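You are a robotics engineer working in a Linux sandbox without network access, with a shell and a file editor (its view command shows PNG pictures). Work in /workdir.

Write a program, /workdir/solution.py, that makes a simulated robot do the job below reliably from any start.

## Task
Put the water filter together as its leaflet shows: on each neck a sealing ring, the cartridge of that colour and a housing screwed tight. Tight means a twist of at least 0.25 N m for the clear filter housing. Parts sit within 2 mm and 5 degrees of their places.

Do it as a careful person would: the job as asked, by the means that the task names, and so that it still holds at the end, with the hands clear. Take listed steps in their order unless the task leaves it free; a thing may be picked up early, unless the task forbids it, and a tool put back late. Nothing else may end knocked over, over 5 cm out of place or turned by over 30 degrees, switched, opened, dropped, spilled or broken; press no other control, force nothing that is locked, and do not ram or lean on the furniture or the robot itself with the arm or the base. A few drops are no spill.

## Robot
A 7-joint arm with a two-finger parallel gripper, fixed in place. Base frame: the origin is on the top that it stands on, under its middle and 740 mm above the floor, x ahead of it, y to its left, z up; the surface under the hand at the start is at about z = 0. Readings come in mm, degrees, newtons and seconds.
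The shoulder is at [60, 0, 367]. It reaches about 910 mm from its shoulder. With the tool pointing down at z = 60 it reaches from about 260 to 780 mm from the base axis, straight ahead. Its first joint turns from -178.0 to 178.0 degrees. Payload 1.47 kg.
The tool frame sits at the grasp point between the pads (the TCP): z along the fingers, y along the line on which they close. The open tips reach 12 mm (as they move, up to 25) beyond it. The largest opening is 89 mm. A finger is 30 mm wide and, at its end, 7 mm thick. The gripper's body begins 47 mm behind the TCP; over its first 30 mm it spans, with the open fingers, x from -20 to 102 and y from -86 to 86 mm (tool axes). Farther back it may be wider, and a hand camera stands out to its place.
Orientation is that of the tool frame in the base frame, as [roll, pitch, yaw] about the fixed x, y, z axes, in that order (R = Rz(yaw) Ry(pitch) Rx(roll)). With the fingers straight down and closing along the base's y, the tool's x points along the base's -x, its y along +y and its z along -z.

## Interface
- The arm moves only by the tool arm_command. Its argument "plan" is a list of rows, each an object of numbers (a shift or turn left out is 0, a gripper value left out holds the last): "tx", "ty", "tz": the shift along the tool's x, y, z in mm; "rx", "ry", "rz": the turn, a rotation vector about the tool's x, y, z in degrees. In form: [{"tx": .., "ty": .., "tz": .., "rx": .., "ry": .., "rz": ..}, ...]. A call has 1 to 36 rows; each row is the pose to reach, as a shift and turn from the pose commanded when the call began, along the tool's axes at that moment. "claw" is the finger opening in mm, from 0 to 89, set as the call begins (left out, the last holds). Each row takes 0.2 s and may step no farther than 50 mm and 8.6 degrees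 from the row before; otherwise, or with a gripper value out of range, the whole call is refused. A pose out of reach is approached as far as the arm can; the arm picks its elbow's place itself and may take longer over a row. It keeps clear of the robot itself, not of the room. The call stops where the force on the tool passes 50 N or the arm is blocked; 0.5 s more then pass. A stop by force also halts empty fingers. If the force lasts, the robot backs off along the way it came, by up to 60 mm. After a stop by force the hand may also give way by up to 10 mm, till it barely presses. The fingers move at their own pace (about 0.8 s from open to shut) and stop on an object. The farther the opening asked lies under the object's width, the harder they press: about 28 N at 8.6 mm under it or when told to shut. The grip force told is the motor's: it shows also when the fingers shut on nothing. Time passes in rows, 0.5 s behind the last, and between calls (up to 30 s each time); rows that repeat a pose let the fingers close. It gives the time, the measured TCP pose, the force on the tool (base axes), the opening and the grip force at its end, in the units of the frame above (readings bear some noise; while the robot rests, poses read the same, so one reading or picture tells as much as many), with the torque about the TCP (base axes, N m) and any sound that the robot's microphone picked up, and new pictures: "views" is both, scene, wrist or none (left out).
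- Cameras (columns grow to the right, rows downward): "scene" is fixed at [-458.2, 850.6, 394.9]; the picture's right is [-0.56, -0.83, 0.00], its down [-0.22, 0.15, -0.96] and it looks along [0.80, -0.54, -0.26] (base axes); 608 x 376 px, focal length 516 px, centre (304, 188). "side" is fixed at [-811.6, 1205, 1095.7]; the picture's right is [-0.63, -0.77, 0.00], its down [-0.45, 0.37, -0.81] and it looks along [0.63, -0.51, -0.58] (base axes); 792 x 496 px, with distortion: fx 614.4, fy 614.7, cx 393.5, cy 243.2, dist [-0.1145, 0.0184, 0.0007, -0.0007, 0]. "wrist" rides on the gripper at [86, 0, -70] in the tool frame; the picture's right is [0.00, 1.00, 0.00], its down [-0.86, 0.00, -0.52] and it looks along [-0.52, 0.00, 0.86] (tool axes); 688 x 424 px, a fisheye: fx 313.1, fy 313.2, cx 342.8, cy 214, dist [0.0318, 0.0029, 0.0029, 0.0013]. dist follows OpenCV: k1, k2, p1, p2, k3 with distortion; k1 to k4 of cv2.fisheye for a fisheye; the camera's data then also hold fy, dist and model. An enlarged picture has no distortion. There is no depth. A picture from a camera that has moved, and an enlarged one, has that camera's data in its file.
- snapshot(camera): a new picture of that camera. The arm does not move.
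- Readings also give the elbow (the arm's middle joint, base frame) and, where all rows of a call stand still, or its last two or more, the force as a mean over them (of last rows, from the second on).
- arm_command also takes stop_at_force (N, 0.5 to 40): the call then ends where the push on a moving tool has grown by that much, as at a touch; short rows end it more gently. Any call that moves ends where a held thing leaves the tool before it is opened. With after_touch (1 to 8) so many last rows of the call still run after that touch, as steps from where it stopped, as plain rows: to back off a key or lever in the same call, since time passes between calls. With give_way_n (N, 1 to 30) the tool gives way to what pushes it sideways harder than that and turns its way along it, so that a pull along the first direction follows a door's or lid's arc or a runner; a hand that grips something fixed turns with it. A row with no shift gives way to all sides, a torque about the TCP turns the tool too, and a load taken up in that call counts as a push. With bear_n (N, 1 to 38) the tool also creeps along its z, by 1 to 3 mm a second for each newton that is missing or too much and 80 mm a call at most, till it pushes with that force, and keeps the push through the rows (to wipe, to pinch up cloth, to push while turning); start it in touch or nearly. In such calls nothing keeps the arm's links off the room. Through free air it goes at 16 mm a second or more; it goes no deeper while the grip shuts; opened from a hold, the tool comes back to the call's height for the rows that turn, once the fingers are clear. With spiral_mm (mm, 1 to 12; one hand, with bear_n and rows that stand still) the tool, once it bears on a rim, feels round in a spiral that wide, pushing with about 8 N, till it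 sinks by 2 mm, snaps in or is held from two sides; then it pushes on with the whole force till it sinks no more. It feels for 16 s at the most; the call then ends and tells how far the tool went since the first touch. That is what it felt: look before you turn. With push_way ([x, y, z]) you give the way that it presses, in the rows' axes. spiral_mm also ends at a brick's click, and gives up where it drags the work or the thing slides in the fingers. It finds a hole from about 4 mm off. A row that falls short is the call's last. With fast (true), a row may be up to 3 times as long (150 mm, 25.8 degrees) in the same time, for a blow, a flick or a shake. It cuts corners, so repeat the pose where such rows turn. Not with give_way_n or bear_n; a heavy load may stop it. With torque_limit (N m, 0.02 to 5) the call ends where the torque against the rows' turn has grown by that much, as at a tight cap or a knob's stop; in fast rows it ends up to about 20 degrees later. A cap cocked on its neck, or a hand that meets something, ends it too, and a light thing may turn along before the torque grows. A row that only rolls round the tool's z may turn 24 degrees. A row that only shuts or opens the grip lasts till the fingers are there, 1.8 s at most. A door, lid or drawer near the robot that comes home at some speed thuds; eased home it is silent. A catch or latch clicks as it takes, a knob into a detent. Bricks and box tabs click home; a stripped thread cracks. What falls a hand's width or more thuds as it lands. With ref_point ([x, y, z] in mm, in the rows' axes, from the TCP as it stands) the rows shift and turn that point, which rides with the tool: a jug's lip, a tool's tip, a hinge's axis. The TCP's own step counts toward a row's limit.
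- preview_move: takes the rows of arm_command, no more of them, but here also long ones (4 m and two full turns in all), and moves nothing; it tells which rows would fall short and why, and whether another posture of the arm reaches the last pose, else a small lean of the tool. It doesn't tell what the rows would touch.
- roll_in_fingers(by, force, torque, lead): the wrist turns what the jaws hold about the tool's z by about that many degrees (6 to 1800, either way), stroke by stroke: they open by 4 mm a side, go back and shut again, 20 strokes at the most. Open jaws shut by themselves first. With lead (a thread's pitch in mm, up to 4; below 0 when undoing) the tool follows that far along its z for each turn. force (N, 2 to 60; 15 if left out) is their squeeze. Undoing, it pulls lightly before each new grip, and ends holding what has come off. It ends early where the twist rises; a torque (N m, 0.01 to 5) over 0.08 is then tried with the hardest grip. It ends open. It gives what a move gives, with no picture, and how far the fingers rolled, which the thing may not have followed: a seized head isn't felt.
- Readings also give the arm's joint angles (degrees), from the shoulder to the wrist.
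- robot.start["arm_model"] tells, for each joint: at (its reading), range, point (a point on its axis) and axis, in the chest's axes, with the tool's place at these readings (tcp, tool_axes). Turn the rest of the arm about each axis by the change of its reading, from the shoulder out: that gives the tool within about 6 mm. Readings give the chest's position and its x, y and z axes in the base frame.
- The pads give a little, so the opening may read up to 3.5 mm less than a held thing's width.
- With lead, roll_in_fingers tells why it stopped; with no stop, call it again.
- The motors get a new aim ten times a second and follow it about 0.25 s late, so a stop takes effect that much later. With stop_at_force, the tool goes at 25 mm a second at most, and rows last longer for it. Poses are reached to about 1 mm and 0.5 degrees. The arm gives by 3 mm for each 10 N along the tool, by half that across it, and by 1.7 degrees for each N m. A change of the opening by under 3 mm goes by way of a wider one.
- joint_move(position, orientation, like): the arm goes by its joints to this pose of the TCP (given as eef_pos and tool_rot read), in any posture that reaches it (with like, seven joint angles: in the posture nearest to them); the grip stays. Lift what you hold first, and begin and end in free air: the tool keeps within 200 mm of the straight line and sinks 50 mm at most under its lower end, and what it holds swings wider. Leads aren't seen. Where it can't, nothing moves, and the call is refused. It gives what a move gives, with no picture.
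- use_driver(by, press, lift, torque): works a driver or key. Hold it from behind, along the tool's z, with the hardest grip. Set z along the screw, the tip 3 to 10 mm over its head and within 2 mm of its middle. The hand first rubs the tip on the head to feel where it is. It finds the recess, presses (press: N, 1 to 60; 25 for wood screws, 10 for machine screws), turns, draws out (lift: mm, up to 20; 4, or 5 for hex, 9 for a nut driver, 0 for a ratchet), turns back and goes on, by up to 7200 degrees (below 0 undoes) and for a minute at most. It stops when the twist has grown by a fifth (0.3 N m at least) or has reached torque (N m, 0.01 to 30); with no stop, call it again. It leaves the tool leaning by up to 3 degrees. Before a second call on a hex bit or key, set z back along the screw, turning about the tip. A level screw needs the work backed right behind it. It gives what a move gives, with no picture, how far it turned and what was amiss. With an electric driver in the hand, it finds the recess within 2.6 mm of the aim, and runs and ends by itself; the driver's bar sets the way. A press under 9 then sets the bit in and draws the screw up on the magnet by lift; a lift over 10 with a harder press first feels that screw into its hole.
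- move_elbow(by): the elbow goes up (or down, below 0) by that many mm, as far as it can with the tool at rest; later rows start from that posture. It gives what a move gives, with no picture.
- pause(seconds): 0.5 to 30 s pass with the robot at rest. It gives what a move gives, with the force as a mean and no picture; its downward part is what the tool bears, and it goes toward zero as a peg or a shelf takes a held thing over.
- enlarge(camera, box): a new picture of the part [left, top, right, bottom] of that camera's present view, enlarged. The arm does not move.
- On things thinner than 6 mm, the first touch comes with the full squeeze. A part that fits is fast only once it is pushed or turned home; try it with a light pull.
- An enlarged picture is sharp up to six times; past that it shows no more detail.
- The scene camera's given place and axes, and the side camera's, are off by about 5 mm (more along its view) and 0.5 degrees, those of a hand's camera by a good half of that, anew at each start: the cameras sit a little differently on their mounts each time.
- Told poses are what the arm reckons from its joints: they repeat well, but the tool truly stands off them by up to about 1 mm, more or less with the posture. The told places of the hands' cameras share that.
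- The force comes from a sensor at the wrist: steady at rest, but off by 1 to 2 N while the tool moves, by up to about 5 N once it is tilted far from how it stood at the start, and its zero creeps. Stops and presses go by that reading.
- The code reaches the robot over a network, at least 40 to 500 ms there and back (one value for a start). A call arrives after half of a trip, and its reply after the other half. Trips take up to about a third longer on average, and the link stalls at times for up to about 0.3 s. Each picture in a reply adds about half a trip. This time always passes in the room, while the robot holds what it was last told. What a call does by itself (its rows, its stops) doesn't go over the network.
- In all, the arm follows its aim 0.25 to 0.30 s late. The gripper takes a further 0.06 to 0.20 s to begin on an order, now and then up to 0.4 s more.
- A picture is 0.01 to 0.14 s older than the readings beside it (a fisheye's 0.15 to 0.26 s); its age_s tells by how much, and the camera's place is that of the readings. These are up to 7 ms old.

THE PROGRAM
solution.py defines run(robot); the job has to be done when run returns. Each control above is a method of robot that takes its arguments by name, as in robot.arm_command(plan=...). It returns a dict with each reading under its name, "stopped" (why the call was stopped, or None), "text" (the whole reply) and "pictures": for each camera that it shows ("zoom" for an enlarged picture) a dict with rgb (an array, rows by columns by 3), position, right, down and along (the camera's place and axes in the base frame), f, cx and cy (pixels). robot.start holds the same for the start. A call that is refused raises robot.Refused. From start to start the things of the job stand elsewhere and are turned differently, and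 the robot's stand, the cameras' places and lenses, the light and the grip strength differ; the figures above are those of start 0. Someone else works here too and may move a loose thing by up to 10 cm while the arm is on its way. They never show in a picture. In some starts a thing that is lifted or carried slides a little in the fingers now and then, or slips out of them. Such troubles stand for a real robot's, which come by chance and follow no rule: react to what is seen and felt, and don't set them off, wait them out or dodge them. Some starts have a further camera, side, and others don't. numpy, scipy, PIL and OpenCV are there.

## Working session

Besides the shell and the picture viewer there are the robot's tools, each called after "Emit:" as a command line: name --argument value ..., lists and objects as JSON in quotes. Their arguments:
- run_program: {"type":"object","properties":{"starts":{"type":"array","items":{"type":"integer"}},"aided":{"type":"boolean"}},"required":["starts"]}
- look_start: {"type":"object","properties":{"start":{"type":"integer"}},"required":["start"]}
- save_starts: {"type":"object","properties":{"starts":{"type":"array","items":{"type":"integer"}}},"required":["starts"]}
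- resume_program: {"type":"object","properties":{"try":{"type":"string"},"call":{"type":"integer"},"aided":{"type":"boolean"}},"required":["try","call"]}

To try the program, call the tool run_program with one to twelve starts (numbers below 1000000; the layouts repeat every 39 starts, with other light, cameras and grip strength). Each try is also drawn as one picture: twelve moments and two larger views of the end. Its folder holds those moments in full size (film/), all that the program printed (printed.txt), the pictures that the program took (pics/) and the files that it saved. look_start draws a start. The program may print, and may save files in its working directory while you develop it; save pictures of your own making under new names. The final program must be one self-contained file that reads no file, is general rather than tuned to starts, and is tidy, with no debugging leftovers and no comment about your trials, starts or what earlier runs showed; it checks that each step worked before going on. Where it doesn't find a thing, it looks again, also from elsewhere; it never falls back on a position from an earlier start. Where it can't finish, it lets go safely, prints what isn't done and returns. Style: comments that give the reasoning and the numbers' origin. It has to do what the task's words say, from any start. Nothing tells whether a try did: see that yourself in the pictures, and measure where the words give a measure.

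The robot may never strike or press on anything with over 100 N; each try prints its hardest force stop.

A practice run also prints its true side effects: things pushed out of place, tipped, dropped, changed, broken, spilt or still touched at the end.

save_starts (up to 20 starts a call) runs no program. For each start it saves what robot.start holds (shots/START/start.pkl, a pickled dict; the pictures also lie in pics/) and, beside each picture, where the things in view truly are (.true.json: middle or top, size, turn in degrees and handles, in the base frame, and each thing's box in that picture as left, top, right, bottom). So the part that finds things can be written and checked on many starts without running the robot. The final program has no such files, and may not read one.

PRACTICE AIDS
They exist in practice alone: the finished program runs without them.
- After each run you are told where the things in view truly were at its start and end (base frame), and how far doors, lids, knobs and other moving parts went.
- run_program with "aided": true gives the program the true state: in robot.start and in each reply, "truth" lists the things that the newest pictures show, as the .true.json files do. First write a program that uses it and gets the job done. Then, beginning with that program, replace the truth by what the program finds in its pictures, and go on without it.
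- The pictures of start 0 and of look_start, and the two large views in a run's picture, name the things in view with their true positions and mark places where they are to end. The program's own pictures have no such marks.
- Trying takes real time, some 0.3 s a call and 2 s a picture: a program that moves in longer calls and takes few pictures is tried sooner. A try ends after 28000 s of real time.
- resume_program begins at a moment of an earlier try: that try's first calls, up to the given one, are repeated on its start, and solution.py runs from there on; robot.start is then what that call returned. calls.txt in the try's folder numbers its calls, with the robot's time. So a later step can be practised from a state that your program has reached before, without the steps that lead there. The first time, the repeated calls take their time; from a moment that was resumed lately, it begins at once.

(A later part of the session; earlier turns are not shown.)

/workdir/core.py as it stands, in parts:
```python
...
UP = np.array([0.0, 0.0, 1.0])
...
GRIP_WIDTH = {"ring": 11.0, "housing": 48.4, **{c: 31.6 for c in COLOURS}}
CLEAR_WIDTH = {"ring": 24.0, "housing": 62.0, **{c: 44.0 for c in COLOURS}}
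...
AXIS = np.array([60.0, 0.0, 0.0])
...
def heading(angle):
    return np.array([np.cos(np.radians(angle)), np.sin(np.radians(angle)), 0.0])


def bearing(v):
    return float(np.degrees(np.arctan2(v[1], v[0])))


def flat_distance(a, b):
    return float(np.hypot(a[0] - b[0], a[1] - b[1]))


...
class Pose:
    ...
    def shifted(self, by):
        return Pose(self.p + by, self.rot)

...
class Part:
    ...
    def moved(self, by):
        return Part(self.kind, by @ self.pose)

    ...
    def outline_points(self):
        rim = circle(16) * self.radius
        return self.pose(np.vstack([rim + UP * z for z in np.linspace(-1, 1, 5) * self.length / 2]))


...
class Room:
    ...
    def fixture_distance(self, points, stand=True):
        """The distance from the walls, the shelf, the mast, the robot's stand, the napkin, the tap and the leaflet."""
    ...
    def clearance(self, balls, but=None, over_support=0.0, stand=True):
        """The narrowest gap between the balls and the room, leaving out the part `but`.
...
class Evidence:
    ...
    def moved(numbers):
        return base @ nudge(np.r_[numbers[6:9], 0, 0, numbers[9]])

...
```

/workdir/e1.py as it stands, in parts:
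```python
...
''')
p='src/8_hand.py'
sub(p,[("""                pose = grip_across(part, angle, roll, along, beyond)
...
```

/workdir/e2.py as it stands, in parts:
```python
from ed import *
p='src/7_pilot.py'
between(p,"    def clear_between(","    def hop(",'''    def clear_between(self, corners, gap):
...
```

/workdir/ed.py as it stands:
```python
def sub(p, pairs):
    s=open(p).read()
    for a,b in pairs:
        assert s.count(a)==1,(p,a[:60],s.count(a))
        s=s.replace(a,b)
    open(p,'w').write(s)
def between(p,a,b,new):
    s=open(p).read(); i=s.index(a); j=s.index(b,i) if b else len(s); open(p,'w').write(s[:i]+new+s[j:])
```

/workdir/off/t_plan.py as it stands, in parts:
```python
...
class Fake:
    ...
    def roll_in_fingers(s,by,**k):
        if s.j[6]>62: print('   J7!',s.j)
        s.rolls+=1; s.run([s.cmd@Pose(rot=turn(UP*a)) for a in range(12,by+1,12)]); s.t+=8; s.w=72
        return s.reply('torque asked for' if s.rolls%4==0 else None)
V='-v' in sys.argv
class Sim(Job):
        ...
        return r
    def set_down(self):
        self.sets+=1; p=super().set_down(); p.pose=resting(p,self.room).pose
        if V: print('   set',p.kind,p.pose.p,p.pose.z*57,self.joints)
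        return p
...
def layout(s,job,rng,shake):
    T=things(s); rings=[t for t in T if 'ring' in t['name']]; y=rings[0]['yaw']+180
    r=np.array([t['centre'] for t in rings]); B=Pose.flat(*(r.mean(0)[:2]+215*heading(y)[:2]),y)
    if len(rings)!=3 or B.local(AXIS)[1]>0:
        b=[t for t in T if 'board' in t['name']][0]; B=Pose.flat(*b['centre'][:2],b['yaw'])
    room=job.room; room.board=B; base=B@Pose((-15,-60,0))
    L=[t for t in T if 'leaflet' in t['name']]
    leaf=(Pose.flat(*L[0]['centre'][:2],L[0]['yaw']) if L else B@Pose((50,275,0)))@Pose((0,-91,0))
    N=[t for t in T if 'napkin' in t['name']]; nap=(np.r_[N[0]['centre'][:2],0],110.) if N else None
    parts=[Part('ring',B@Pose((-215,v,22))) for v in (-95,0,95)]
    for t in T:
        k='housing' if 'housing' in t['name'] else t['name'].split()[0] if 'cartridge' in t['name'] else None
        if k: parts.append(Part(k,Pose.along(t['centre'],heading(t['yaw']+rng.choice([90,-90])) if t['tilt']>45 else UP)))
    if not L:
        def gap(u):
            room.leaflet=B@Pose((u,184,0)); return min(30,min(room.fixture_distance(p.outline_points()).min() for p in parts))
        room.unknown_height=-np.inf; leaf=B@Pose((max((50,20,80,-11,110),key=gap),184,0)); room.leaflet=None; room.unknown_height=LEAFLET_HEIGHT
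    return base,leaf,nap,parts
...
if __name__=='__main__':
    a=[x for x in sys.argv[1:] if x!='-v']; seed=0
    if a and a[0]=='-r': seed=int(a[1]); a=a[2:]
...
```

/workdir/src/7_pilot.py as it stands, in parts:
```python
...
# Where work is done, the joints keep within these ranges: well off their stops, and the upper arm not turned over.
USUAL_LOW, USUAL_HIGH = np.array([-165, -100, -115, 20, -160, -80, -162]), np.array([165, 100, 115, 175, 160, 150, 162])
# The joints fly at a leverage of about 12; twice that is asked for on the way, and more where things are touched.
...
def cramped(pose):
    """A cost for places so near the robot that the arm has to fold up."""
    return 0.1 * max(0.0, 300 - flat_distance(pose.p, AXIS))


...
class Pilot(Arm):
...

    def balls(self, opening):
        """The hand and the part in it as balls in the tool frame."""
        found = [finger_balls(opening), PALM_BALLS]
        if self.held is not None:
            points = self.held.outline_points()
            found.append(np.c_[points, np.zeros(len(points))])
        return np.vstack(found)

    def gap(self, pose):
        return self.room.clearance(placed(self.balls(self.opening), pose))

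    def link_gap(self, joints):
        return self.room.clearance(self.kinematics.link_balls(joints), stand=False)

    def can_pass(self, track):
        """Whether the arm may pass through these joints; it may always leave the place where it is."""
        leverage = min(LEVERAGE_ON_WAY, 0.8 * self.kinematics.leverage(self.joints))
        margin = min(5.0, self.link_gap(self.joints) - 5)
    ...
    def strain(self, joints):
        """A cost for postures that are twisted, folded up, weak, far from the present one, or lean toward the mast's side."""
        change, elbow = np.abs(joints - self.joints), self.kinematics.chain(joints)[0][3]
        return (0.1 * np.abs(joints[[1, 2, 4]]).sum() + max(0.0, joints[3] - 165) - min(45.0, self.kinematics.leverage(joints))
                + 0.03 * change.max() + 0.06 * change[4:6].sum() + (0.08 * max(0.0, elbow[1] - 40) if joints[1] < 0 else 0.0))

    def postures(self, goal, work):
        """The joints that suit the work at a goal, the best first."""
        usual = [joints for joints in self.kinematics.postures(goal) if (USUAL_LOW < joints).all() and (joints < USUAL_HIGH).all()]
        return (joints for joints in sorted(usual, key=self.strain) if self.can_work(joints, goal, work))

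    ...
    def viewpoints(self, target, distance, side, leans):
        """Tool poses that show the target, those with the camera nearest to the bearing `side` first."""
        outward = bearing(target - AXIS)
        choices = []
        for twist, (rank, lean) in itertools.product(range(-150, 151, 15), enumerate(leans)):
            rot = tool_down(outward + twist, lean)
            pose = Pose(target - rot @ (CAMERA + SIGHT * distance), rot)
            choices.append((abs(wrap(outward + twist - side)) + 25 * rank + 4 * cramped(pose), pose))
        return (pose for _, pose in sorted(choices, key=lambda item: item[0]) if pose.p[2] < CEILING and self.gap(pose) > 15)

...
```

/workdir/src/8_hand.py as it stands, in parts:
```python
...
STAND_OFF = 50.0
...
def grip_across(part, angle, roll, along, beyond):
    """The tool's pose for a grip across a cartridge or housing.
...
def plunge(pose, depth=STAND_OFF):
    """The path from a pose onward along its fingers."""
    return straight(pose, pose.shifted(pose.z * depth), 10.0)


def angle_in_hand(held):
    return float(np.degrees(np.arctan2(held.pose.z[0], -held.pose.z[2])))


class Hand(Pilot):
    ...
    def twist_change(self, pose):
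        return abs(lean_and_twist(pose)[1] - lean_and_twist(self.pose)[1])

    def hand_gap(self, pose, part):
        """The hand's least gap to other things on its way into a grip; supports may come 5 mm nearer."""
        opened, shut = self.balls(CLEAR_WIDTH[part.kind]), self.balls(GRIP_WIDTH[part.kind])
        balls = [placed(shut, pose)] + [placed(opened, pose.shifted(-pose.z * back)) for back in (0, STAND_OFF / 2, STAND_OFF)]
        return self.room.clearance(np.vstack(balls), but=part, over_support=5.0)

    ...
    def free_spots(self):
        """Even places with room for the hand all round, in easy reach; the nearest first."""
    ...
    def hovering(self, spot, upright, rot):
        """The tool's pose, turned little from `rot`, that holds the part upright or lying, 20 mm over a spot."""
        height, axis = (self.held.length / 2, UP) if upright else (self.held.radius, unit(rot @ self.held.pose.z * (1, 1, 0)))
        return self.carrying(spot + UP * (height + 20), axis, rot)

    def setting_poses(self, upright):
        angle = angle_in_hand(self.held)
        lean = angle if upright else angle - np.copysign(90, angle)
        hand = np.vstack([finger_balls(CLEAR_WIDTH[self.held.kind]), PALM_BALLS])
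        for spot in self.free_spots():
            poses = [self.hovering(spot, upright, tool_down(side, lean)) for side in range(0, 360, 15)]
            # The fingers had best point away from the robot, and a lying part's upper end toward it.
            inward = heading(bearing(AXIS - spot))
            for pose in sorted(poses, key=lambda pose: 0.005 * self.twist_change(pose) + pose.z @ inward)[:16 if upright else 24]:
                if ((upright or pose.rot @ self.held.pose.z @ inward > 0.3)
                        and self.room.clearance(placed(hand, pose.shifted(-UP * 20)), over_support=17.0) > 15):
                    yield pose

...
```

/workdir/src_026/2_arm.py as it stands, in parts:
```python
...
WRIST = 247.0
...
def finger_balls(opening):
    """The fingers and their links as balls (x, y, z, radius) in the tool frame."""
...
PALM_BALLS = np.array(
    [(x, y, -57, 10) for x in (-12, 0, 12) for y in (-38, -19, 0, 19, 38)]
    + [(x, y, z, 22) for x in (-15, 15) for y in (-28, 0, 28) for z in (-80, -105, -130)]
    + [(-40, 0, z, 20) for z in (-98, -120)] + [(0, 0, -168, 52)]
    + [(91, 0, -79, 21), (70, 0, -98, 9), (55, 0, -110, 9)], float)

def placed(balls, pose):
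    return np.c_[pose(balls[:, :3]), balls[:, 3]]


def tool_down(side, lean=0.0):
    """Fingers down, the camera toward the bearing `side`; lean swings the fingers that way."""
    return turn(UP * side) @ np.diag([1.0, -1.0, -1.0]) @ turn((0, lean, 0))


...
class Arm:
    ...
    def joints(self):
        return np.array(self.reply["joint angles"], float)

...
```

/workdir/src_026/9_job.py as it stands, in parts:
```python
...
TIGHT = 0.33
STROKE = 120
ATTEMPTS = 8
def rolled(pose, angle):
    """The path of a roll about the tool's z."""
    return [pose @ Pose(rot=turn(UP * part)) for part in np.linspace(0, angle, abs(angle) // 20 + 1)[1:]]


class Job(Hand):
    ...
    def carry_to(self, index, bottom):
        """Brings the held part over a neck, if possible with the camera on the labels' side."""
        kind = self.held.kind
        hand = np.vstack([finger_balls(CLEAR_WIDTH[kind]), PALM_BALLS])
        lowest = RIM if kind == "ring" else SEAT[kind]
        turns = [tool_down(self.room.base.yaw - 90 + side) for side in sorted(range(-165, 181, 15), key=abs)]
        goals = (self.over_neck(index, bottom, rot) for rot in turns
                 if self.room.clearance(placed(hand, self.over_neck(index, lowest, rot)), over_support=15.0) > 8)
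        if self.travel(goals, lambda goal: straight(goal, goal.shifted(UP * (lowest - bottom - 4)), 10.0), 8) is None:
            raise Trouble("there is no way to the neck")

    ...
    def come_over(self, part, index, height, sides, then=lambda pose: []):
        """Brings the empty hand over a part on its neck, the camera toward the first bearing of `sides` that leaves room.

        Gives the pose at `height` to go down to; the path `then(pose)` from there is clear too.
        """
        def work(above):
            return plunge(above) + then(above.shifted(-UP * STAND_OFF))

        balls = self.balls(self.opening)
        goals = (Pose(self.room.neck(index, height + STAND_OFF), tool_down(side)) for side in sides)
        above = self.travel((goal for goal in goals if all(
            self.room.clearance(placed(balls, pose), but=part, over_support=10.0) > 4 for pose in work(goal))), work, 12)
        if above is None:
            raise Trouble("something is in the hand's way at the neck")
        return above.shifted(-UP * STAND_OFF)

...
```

```bash
cd /workdir && export OMP_NUM_THREADS=1 OPENBLAS_NUM_THREADS=1 && cat > e3.py <<'EOF'
from ed import *
p='src/7_pilot.py'
sub(p,[("np.array([-165, -100, -115, 20, -160, -80, -162]), np.array([165, 100, 115, 175, 160, 150, 162])","np.array([-165, -80, -115, 20, -165, -80, -162]), np.array([165, 100, 115, 172, 165, 150, 162])"),
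("max(0.0, joints[3] - 165)","2 * max(0.0, joints[3] - 164)"),
("return 0.1 * max(0.0, 300 - flat_distance(pose.p, AXIS))","return 0.1 * max(0.0, 300 - flat_distance(pose((0, 0, -WRIST)), AXIS))"),
("25 * rank + 4 * cramped(pose)","25 * rank + 8 * cramped(pose)")])
p='src/8_hand.py'
between(p,"    def setting_poses(","    def set_down(",'''    def can_stand_up(self, part):
        """Whether the hand could take a lying part from its upper end's side, so as to stand it up."""
        grips = (grip_across(part, angle, 0, 0.18 * part.length, 7.0) for angle in (45, -45, 55))
        return any(self.hand_gap(grip, part) > 6.5 and self.room.fixture_distance(grip(PALM_BALLS[:, :3])).min() > 60
                   and next(self.postures(grip, plunge(grip, -STAND_OFF)), None) is not None for grip in grips)

    def setting_poses(self, upright):
        angle = angle_in_hand(self.held)
        lean = angle if upright else angle - np.copysign(90, angle)
        hand = np.vstack([finger_balls(CLEAR_WIDTH[self.held.kind]), PALM_BALLS])
        for spot in self.free_spots():
            poses = [self.hovering(spot, upright, tool_down(side, lean)) for side in range(0, 360, 15)]
            # The fingers had best point away from the robot, now or in the grip that is to stand the part up.
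            inward = heading(bearing(AXIS - spot))
            poses.sort(key=lambda pose: 0.005 * self.twist_change(pose) + (pose.z if upright else -pose.rot @ self.held.pose.z) @ inward)
            for pose in poses[:16]:
                landed = pose.shifted(-UP * 20)
                if (self.room.clearance(placed(hand, landed), over_support=17.0) > 15
                        and (upright or self.can_stand_up(self.held.moved(landed)))):
                    yield pose

''')
sub(p,[("""        opened, shut = self.balls(CLEAR_WIDTH[part.kind]), self.balls(GRIP_WIDTH[part.kind])
""","""        opened, shut = hand_balls(CLEAR_WIDTH[part.kind]), hand_balls(GRIP_WIDTH[part.kind])
"""),("hand = np.vstack([finger_balls(CLEAR_WIDTH[self.held.kind]), PALM_BALLS])","hand = hand_balls(CLEAR_WIDTH[self.held.kind])")])
sub('src/2_arm.py',[("def placed(balls, pose):",'''def hand_balls(opening):
    return np.vstack([finger_balls(opening), PALM_BALLS])


def placed(balls, pose):''')])
between('src/7_pilot.py',"    def balls(","    def link_gap(",'''    def gap(self, pose):
        """The room for the hand and the part in it."""
        balls = hand_balls(self.opening)
        if self.held is not None:
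            points = self.held.outline_points()
            balls = np.vstack([balls, np.c_[points, np.zeros(len(points))]])
        return self.room.clearance(placed(balls, pose))

''')
p='src/9_job.py'
sub(p,[("hand = np.vstack([finger_balls(CLEAR_WIDTH[kind]), PALM_BALLS])","hand = hand_balls(CLEAR_WIDTH[kind])"),("balls = self.balls(self.opening)","balls = hand_balls(self.opening)"),
("STROKE = 120","STROKE = 60"),("abs(angle) // 20 + 1","abs(angle) // 10 + 1")])
EOF
python3 e3.py && grep -n "self.balls" src/*; ./build.sh && sed -i "s/heading(t\['yaw'\]+rng.choice(\[90,-90\]))/heading(t['yaw']+FLIP)/; s/^V='-v' in sys.argv/V='-v' in sys.argv; FLIP=-90 if '-f' in sys.argv else 90/; s/if x!='-v'\]/if x not in ('-v','-f')]/; s/s.rolls%4==0/s.rolls%9==0/; s/s.j\[6\]>62/s.j[6]>110/" t_plan.py && python3 tab.py 2>/dev/null | cut -c1-220 | head -42
```

```text
== 0 [148.2, 482.1, 277.2] [-180.0, 0.0, -180.0] ['scene', 'wrist', 'side'] [-458.2  850.6  394.9] [74.0, 6.9, 5.9, 117.2, -0.9, 56.0, -99.7]
  black cartridge[264, 60, 52]; clear housing[99, 533, 51]; clear housing[330, 618, 63]; clear housing[378, 316, 63]; filter base[213, 300, 79]y-90[351, 92, 135]; green parts board[279, 315, 10]y-90[740, 300, 20]; orange
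== 1 [348.1, 104.1, 361.0] [-180.0, 0.0, -180.0] ['scene', 'wrist', 'side'] [499.5 844.8 531. ] [60.3, -40.9, -31.7, 140.8, -20.7, 76.4, -139.6]
  black cartridge[385, -141, 52]; clear housing[445, -31, 63]; clear housing[472, 177, 63]; clear housing[778, 57, 26]; filter base[257, -44, 79]y-135[351, 92, 135]; green parts board[314, -81, 10]y-135[740, 300, 20]; or
== 2 [439.7, -145.8, 292.5] [-180.0, 0.1, -179.9] ['scene', 'wrist', 'side'] [  10.5  -21.1 1042.9] [-109.4, -52.2, 72.1, 129.3, 50.2, 78.4, 119.2]
  black cartridge[206, -383, 52]; clear housing[335, -108, 63]; clear housing[350, 162, 63]; clear housing[552, -27, 63]; filter base[186, -115, 79]y-135[351, 92, 135]; filter leaflet[422, -374, 133]; green parts board[2
== 3 [397.3, -187.0, 286.2] [180.0, 0.0, -180.0] ['scene', 'wrist', 'side'] [1070.8  271.5  380.7] [-64.0, -16.0, 33.4, 137.8, 10.5, 56.1, 142.5]
  black cartridge[212, -411, 52]; clear housing[434, -347, 63]; clear housing[604, -456, 51]; clear housing[619, -100, 51]; filter base[300, -213, 79]y-180[351, 92, 135]; filter leaflet[326, -557, 133]; green parts board
== 4 [437.3, 306.5, 294.7] [-180.0, 0.0, -179.9] ['scene', 'wrist', 'side'] [-146.4 1049.6  480.6] [29.0, 5.0, 10.4, 116.6, -1.0, 58.5, -140.3]
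  black cartridge[381, -10, 52]; clear housing[192, 507, 63]; clear housing[311, 292, 63]; clear housing[524, 634, 26]; filter base[213, 200, 79]y-90[351, 92, 135]; filter leaflet[564, 225, 133]; green parts board[279, 2
== 5 [437.5, -151.2, 360.0] [180.0, 0.0, -180.0] ['scene', 'wrist', 'side'] [1110.1  350.4  541.6] [-52.2, -15.0, 27.5, 125.3, 7.5, 68.3, 151.8]
  black cartridge[278, -331, 52]; clear housing[610, -197, 63]; clear housing[644, -279, 63]; clear housing[752, -460, 25]; filter base[300, -213, 79]y-180[351, 92, 135]; green parts board[315, -279, 10]y-180[740, 300, 2
== 6 [445.2, -285.7, 271.7] [-179.9, 0.0, -179.9] ['scene', 'wrist', 'side'] [ 648.9 1020.9  614.6] [-22.3, 5.4, -14.6, 120.2, 1.6, 54.5, 142.1]
  black cartridge[218, -478, 16]; clear housing[394, -103, 63]; clear housing[494, 127, 63]; clear housing[603, 26, 63]; filter base[222, -80, 79]y-135[351, 92, 135]; filter leaflet[449, -350, 133]; green parts board[279
== 7 [399.8, -332.7, 334.5] [-180.0, 0.0, 180.0] ['scene', 'wrist', 'side'] [595.8 665.  475.3] [-43.0, 0.9, -1.4, 114.7, 0.0, 64.4, 135.6]
  black cartridge[140, -453, 52]; clear housing[337, 261, 26]; clear housing[356, -134, 63]; clear housing[580, -68, 51]; filter base[186, -115, 79]y-135[351, 92, 135]; filter leaflet[436, -342, 133]; green parts board[2
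== 8 [220.9, -392.8, 350.9] [180.0, 0.0, 179.9] ['scene', 'wrist', 'side'] [944.  346.3 533. ] [-71.4, -9.5, 3.5, 123.2, 0.6, 66.2, 111.9]
  black cartridge[-23, -247, 52]; clear housing[630, -279, 63]; clear housing[648, -172, 63]; clear housing[650, -353, 63]; filter base[300, -213, 79]y-180[351, 92, 135]; filter leaflet[260, -555, 133]; green parts board
== 9 [444.2, -130.4, 281.0] [180.0, 0.0, -180.0] ['scene', 'wrist', 'side'] [1008.4  310.1  338.6] [-107.0, -51.5, 73.6, 130.5, 50.7, 76.4, 121.6]
  black cartridge[-51, -296, 52]; clear housing[461, -310, 63]; clear housing[652, -297, 63]; clear housing[654, -521, 26]; filter base[300, -213, 79]y-180[351, 92, 135]; green parts board[315, -279, 10]y-180[740, 300, 2
== 10 [-9.7, 527.6, 261.2] [180.0, 0.0, 180.0] ['scene', 'wrist', 'side'] [-166.6 1079.5  456.8] [92.2, 15.6, 5.8, 108.4, -1.9, 56.1, -81.2]
  black cartridge[403, 240, 52]; clear housing[201, 652, 63]; clear housing[299, 647, 63]; clear housing[364, 327, 63]; filter base[213, 300, 79]y-90[351, 92, 135]; green parts board[279, 315, 10]y-90[740, 300, 20]; oran
== 11 [183.7, -421.0, 362.7] [-180.0, 0.0, 180.0] ['scene', 'wrist', 'side'] [1124.4  215.9  416.4] [-76.7, -7.1, 2.9, 118.8, 0.4, 68.3, 106.0]
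  black cartridge[162, -345, 52]; clear housing[284, -304, 63]; clear housing[609, -84, 51]; clear housing[612, -336, 63]; filter base[300, -213, 79]y-180[351, 92, 135]; filter leaflet[295, -542, 133]; green parts board[
== 12 [448.9, -187.3, 302.1] [-180.0, 0.2, 179.9] ['scene', 'wrist', 'side'] [433.5 618.2 534.8] [-42.1, -5.9, 15.9, 127.5, 2.0, 58.0, 152.8]
  black cartridge[-38, -377, 52]; clear housing[310, 181, 51]; clear housing[390, 61, 63]; clear housing[483, -36, 63]; filter base[151, -150, 79]y-135[351, 92, 135]; filter leaflet[368, -406, 133]; green parts board[208
== 13 [456.0, -79.2, 302.1] [-180.0, 0.0, 180.0] ['scene', 'wrist', 'side'] [663.3 978.1 458.2] [-99.9, -54.1, 70.4, 128.6, 50.6, 81.1, 128.3]
  black cartridge[95, -334, 52]; clear housing[312, -198, 63]; clear housing[350, 128, 63]; clear housing[611, -133, 25]; filter base[151, -150, 79]y-135[351, 92, 135]; filter leaflet[370, -409, 133]; green parts board[2
== 14 [255.0, -427.9, 306.1] [180.0, 0.0, 180.0] ['scene', 'wrist', 'side'] [1264.9  408.9  645. ] [-66.1, 1.4, 0.7, 118.9, 0.0, 59.7, 114.5]
  black cartridge[77, -377, 52]; clear housing[376, -394, 63]; clear housing[627, -522, 26]; clear housing[630, -306, 63]; filter base[300, -213, 79]y-180[351, 92, 135]; filter leaflet[339, -551, 133]; green parts board[
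== 15 [325.5, -199.0, 274.7] [-180.0, 0.0, 180.0] ['scene', 'wrist', 'side'] [946.3 276.7 435.4] [-50.7, -24.0, 13.3, 148.7, 6.6, 54.9, 137.6]
  black cartridge[58, -332, 52]; clear housing[286, -98, 51]; clear housing[423, -145, 63]; clear housing[554, -491, 25]; filter base[100, -213, 79]y-180[351, 92, 135]; green parts board[115, -279, 10]y-180[740, 300, 20]
== 16 [484.7, 214.4, 294.4] [180.0, 0.0, 180.0] ['scene', 'wrist', 'side'] [ 506.5 1109.1  585.3] [12.6, 3.2, 14.4, 118.9, -1.0, 58.0, -152.5]
  black cartridge[215, -334, 52]; clear housing[212, 180, 26]; clear housing[359, 136, 63]; clear housing[537, -56, 63]; orange cartridge[283, -224, 52]; red napkin[560, 189, 15]; red ring[293, 32, 22]; red ring[360, -35
== 17 [483.4, 76.2, 356.5] [-179.9, 0.0, 180.0] ['scene', 'wrist', 'side'] [1143.6   12.9  350.7] [93.3, -33.2, -69.1, 119.5, -31.9, 76.0, -143.7]
  black cartridge[-35, -376, 52]; clear housing[428, -315, 63]; clear housing[544, -41, 25]; clear housing[583, -88, 51]; orange cartridge[238, -386, 52]; red ring[530, -374, 22]; red ring[530, -279, 22]; red ring[530, -
== 18 [462.7, -1.4, 287.6] [180.0, 0.0, 179.9] ['scene', 'wrist', 'side'] [1349.6 -576.1  638. ] [75.8, -31.4, -68.9, 132.7, -32.8, 63.8, -153.9]
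  black cartridge[-243, -296, 52]; clear housing[319, -86, 51]; clear housing[430, -279, 63]; clear housing[551, -481, 25]; orange cartridge[-170, -228, 52]; red napkin[630, -262, 15]; red ring[330, -374, 22]; red ring[3
== 19 [200.8, -393.8, 281.9] [180.0, 0.0, 180.0] ['scene', 'wrist', 'side'] [1055.9   -5.3  524.9] [-74.1, -6.7, 3.7, 132.1, 0.5, 54.6, 109.3]
  black cartridge[135, -300, 52]; clear housing[344, -298, 63]; clear housing[396, -386, 63]; clear housing[647, -268, 63]; filter base[300, -213, 79]y-180[351, 92, 135]; filter leaflet[279, -566, 133]; green parts board
== 20 [372.4, -284.3, 320.3] [-180.0, 0.0, 180.0] ['scene', 'wrist', 'side'] [1389.7  371.2  661.7] [-49.2, -8.5, 6.6, 127.3, 1.1, 61.1, 136.8]
  black cartridge[124, -411, 52]; clear housing[429, -373, 63]; clear housing[558, -101, 51]; clear housing[615, -193, 63]; filter base[300, -213, 79]y180[351, 92, 135]; filter leaflet[292, -554, 133]; green parts board[
```

```bash
cd /workdir && ls && wc -l src/*.py && cat build.sh && cat dev_log.py && cat resume.sh
```

```text
__pycache__
build.sh
cal0.npy
core.py
dev.py
dev_log.py
ds.py
e1.py
e2.py
e3.py
ed.py
fit1.py
head.py
m.png
m1.png
m_cart.png
m_housing.png
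m_ring.png
meas.py
meas2.py
mont.py
o13.txt
o5.txt
off
p1.txt
p2.txt
pics
prof.out
res.py
resume.sh
runs
shots
show.py
solution.py
src
src_018
src_026
start0
t_base.py
t_board.py
t_bore.py
t_col.py
t_col2.py
t_dbg.py
t_dim.py
t_find.py
t_h.py
t_ik.py
t_man.py
t_man2.py
t_mast.py
t_ov.py
t_part.py
t_plan.py
t_plate.py
t_plate2.py
t_post.py
t_ref.py
t_sv.py
t_v.py
t_x.py
tab.py
x_collect.py
x_jm.py
x_look.py
x_model.py
x_null.py
x_roll.py
x_set.py
   178 src/1_common.py
   288 src/2_arm.py
   101 src/3_room.py
   113 src/4_sight.py
   259 src/5_find.py
   230 src/6_measure.py
   246 src/7_pilot.py
   270 src/8_hand.py
   325 src/9_job.py
  2010 total
#!/bin/bash
# usage: ./build.sh [extra files appended]
cd /workdir; cat src/[0-9]*.py > core.py; cat core.py "$@" > solution.py; python3 -m py_compile solution.py


# ---- development tracing (not part of the final program)
import time as _time, pickle as _pickle, traceback as _tb
np.set_printoptions(suppress=True, precision=1, linewidth=200)
_J = []; _V = [0]; _T0 = _time.time(); _DEPTH = [0]; _N = [0]
def _fmt(o):
    if isinstance(o, Part): return '%s@%s/%s' % (o.kind, o.pose.p, np.round(o.pose.z * 57.3, 0))
    if isinstance(o, Pose): return 'P%s/y%.1f/l%.0f' % (o.p, o.yaw, min(angle_between(o.z, -UP), angle_between(o.z, UP)))
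    if isinstance(o, (float, np.floating)): return '%.2f' % o
    if isinstance(o, (tuple, list)): return '(' + ', '.join(map(_fmt, o[:6])) + ')'
    if isinstance(o, View): return 'V'
    if isinstance(o, (int, str, bool, type(None), np.ndarray, np.bool_)): return str(o)
    return '.'
def _log(*a):
    t = _J[0].reply['time'] if _J else 0
    with open('log.txt', 'a') as f: f.write('%4d %5.0f %4.0f ' % (_N[0], t, _time.time() - _T0) + ' ' * _DEPTH[0] + ' '.join(x if isinstance(x, str) else _fmt(x) for x in a) + '\n')
def _wrap(owner, name, args=0, enter=False, state=False):
    fn = globals()[name] if owner is None else getattr(owner, name)
    def w(*a, **k):
        shown = _fmt(list(a[1:1 + args])) if args else ''
        if enter: _log('>' + name, shown); _DEPTH[0] += 1
        try: r = fn(*a, **k)
        except Exception as e:
            if enter: _DEPTH[0] -= 1
            _log('!' + name, repr(e)[:200]); raise
        if enter: _DEPTH[0] -= 1
        if not enter or r is not None or state:
            j = _J[0] if _J else None
            _log(name, '' if enter else shown, '->', r, *(('|', j.pose, 'w%.1f' % j.opening, 'F', np.array(j.reply['force']), 'J', j.joints.round(), j.reply.get('stopped')) if state else ()))
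        return r
    if owner is None: globals()[name] = w
    else: setattr(owner, name, w)
for _n in ('find_base', 'find_leaflet', 'find_napkin', 'find_parts', 'fit_base', 'fit_mount', 'fit_part', 'bore_shade', 'read_labels'): _wrap(None, _n)
_mp = measure_part
def measure_part(*a):
    g = globals(); keep = g['fit_part']; g['fit_part'] = _FP
    try: r = _mp(*a)
    finally: g['fit_part'] = keep
    _log('measure_part', r); return r
_FP = fit_part.__closure__[[c.cell_contents.__class__.__name__ for c in fit_part.__closure__].index('function')].cell_contents
for _n in ('feel', 'push_down', 'claw'): _wrap(Arm, _n, 1, state=True)
_wrap(Pilot, 'travel', state=True); pass
for _n in ('examine', 'take', 'set_down', 'let_go', 'release'): _wrap(Hand, _n, 1, True)
for _n in ('survey', 'fit', 'place', 'align', 'screw_tight', 'press_home', 'sits_home'): _wrap(Job, _n, 2, True)
_mh = Hand.measure_held
def _measure_held(self, view):
    before = self.held; _mh(self, view); _log('held', before, '=>', self.held)
Hand.measure_held = _measure_held
def _plain(o):
    if isinstance(o, Pose): return ('P', o.p, o.rot)
    if isinstance(o, Part): return ('T', o.kind, _plain(o.pose))
    if isinstance(o, list): return [_plain(x) for x in o]
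    return o
def _object(o):
    if isinstance(o, tuple) and isinstance(o[0], str): return Pose(o[1], o[2]) if o[0] == 'P' else Part(o[1], _object(o[2]))
    if isinstance(o, list): return [_object(x) for x in o]
    return o
_ns = Job.next_step
def _next_step(self):
    state = {k: _plain(getattr(self, k)) for k in ('mount', 'gain', 'labels', 'aim', 'camera')}
    state['lens'] = dict(self.lens, rgb=self.lens['rgb'].shape)
    _pickle.dump((state, {k: _plain(v) for k, v in vars(self.room).items()}), open('state_%03d.pkl' % _N[0], 'wb'))
    return _ns(self)
Job.next_step = _next_step
_STATE = None
def _make(robot):
    if _STATE is None: job = Job(_Robot(robot))
    else:
        import base64
        _N[0] = _STATE[0]; state, room = _pickle.loads(base64.b64decode(_STATE[1]))
        state['lens']['rgb'] = np.zeros(state['lens']['rgb'], np.uint8)
        proxy = _Robot(robot); proxy.start = dict(robot.start, pictures={'wrist': state['lens']})
        job = Job(proxy); job.surveyed = True
        for k, v in state.items(): setattr(job, k, _object(v))
        for k, v in room.items(): setattr(job.room, k, _object(v))
    _J.append(job); return job
class _Robot:
    def __init__(self, r): self._r = r; self.start = r.start; self.Refused = r.Refused
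    def __getattr__(self, n):
        fn = getattr(self._r, n)
        def w(**k):
            try: r = fn(**k)
            except self.Refused as e:
                _log('REFUSED', n, str(e)[:80], np.array(k.get('like', [])).round(), np.array(k.get('position', [])).round()); raise
            _N[0] += 1
            if n in ('roll_in_fingers', 'move_elbow', 'joint_move'): _log(n, np.array(r['eef_pos']), np.array(r['joint angles']).round(), np.array(r['torque']) * 100, r.get('fingers rolled'), r.get('strokes'), r.get('stopped'))
            elif n == 'arm_command' and r.get('stopped') and 'stop_at_force' not in k: _log('STOP', r['stopped'])
            elif n in ('enlarge', 'snapshot'): _log('pic', n)
            if 'sound' in r: _log('SOUND', str(r['sound']))
            return r
        return w
def run(robot):
    job = _make(robot)
    try:
        job.assemble(); job.finish()
    except Exception:
        _log(_tb.format_exc()); print(_tb.format_exc()[-600:])
    _log('end', job.room.stacks)
#!/bin/bash
# usage: ./resume.sh runs/NNN_startS CALL [extras]  -> builds solution.py with that state
cd /workdir; echo "_STATE = ($2, '$(base64 -w0 $1/state_$(printf %03d $2).pkl)')" > _state.py; shift; shift; ./build.sh dev_log.py _state.py "$@"
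```

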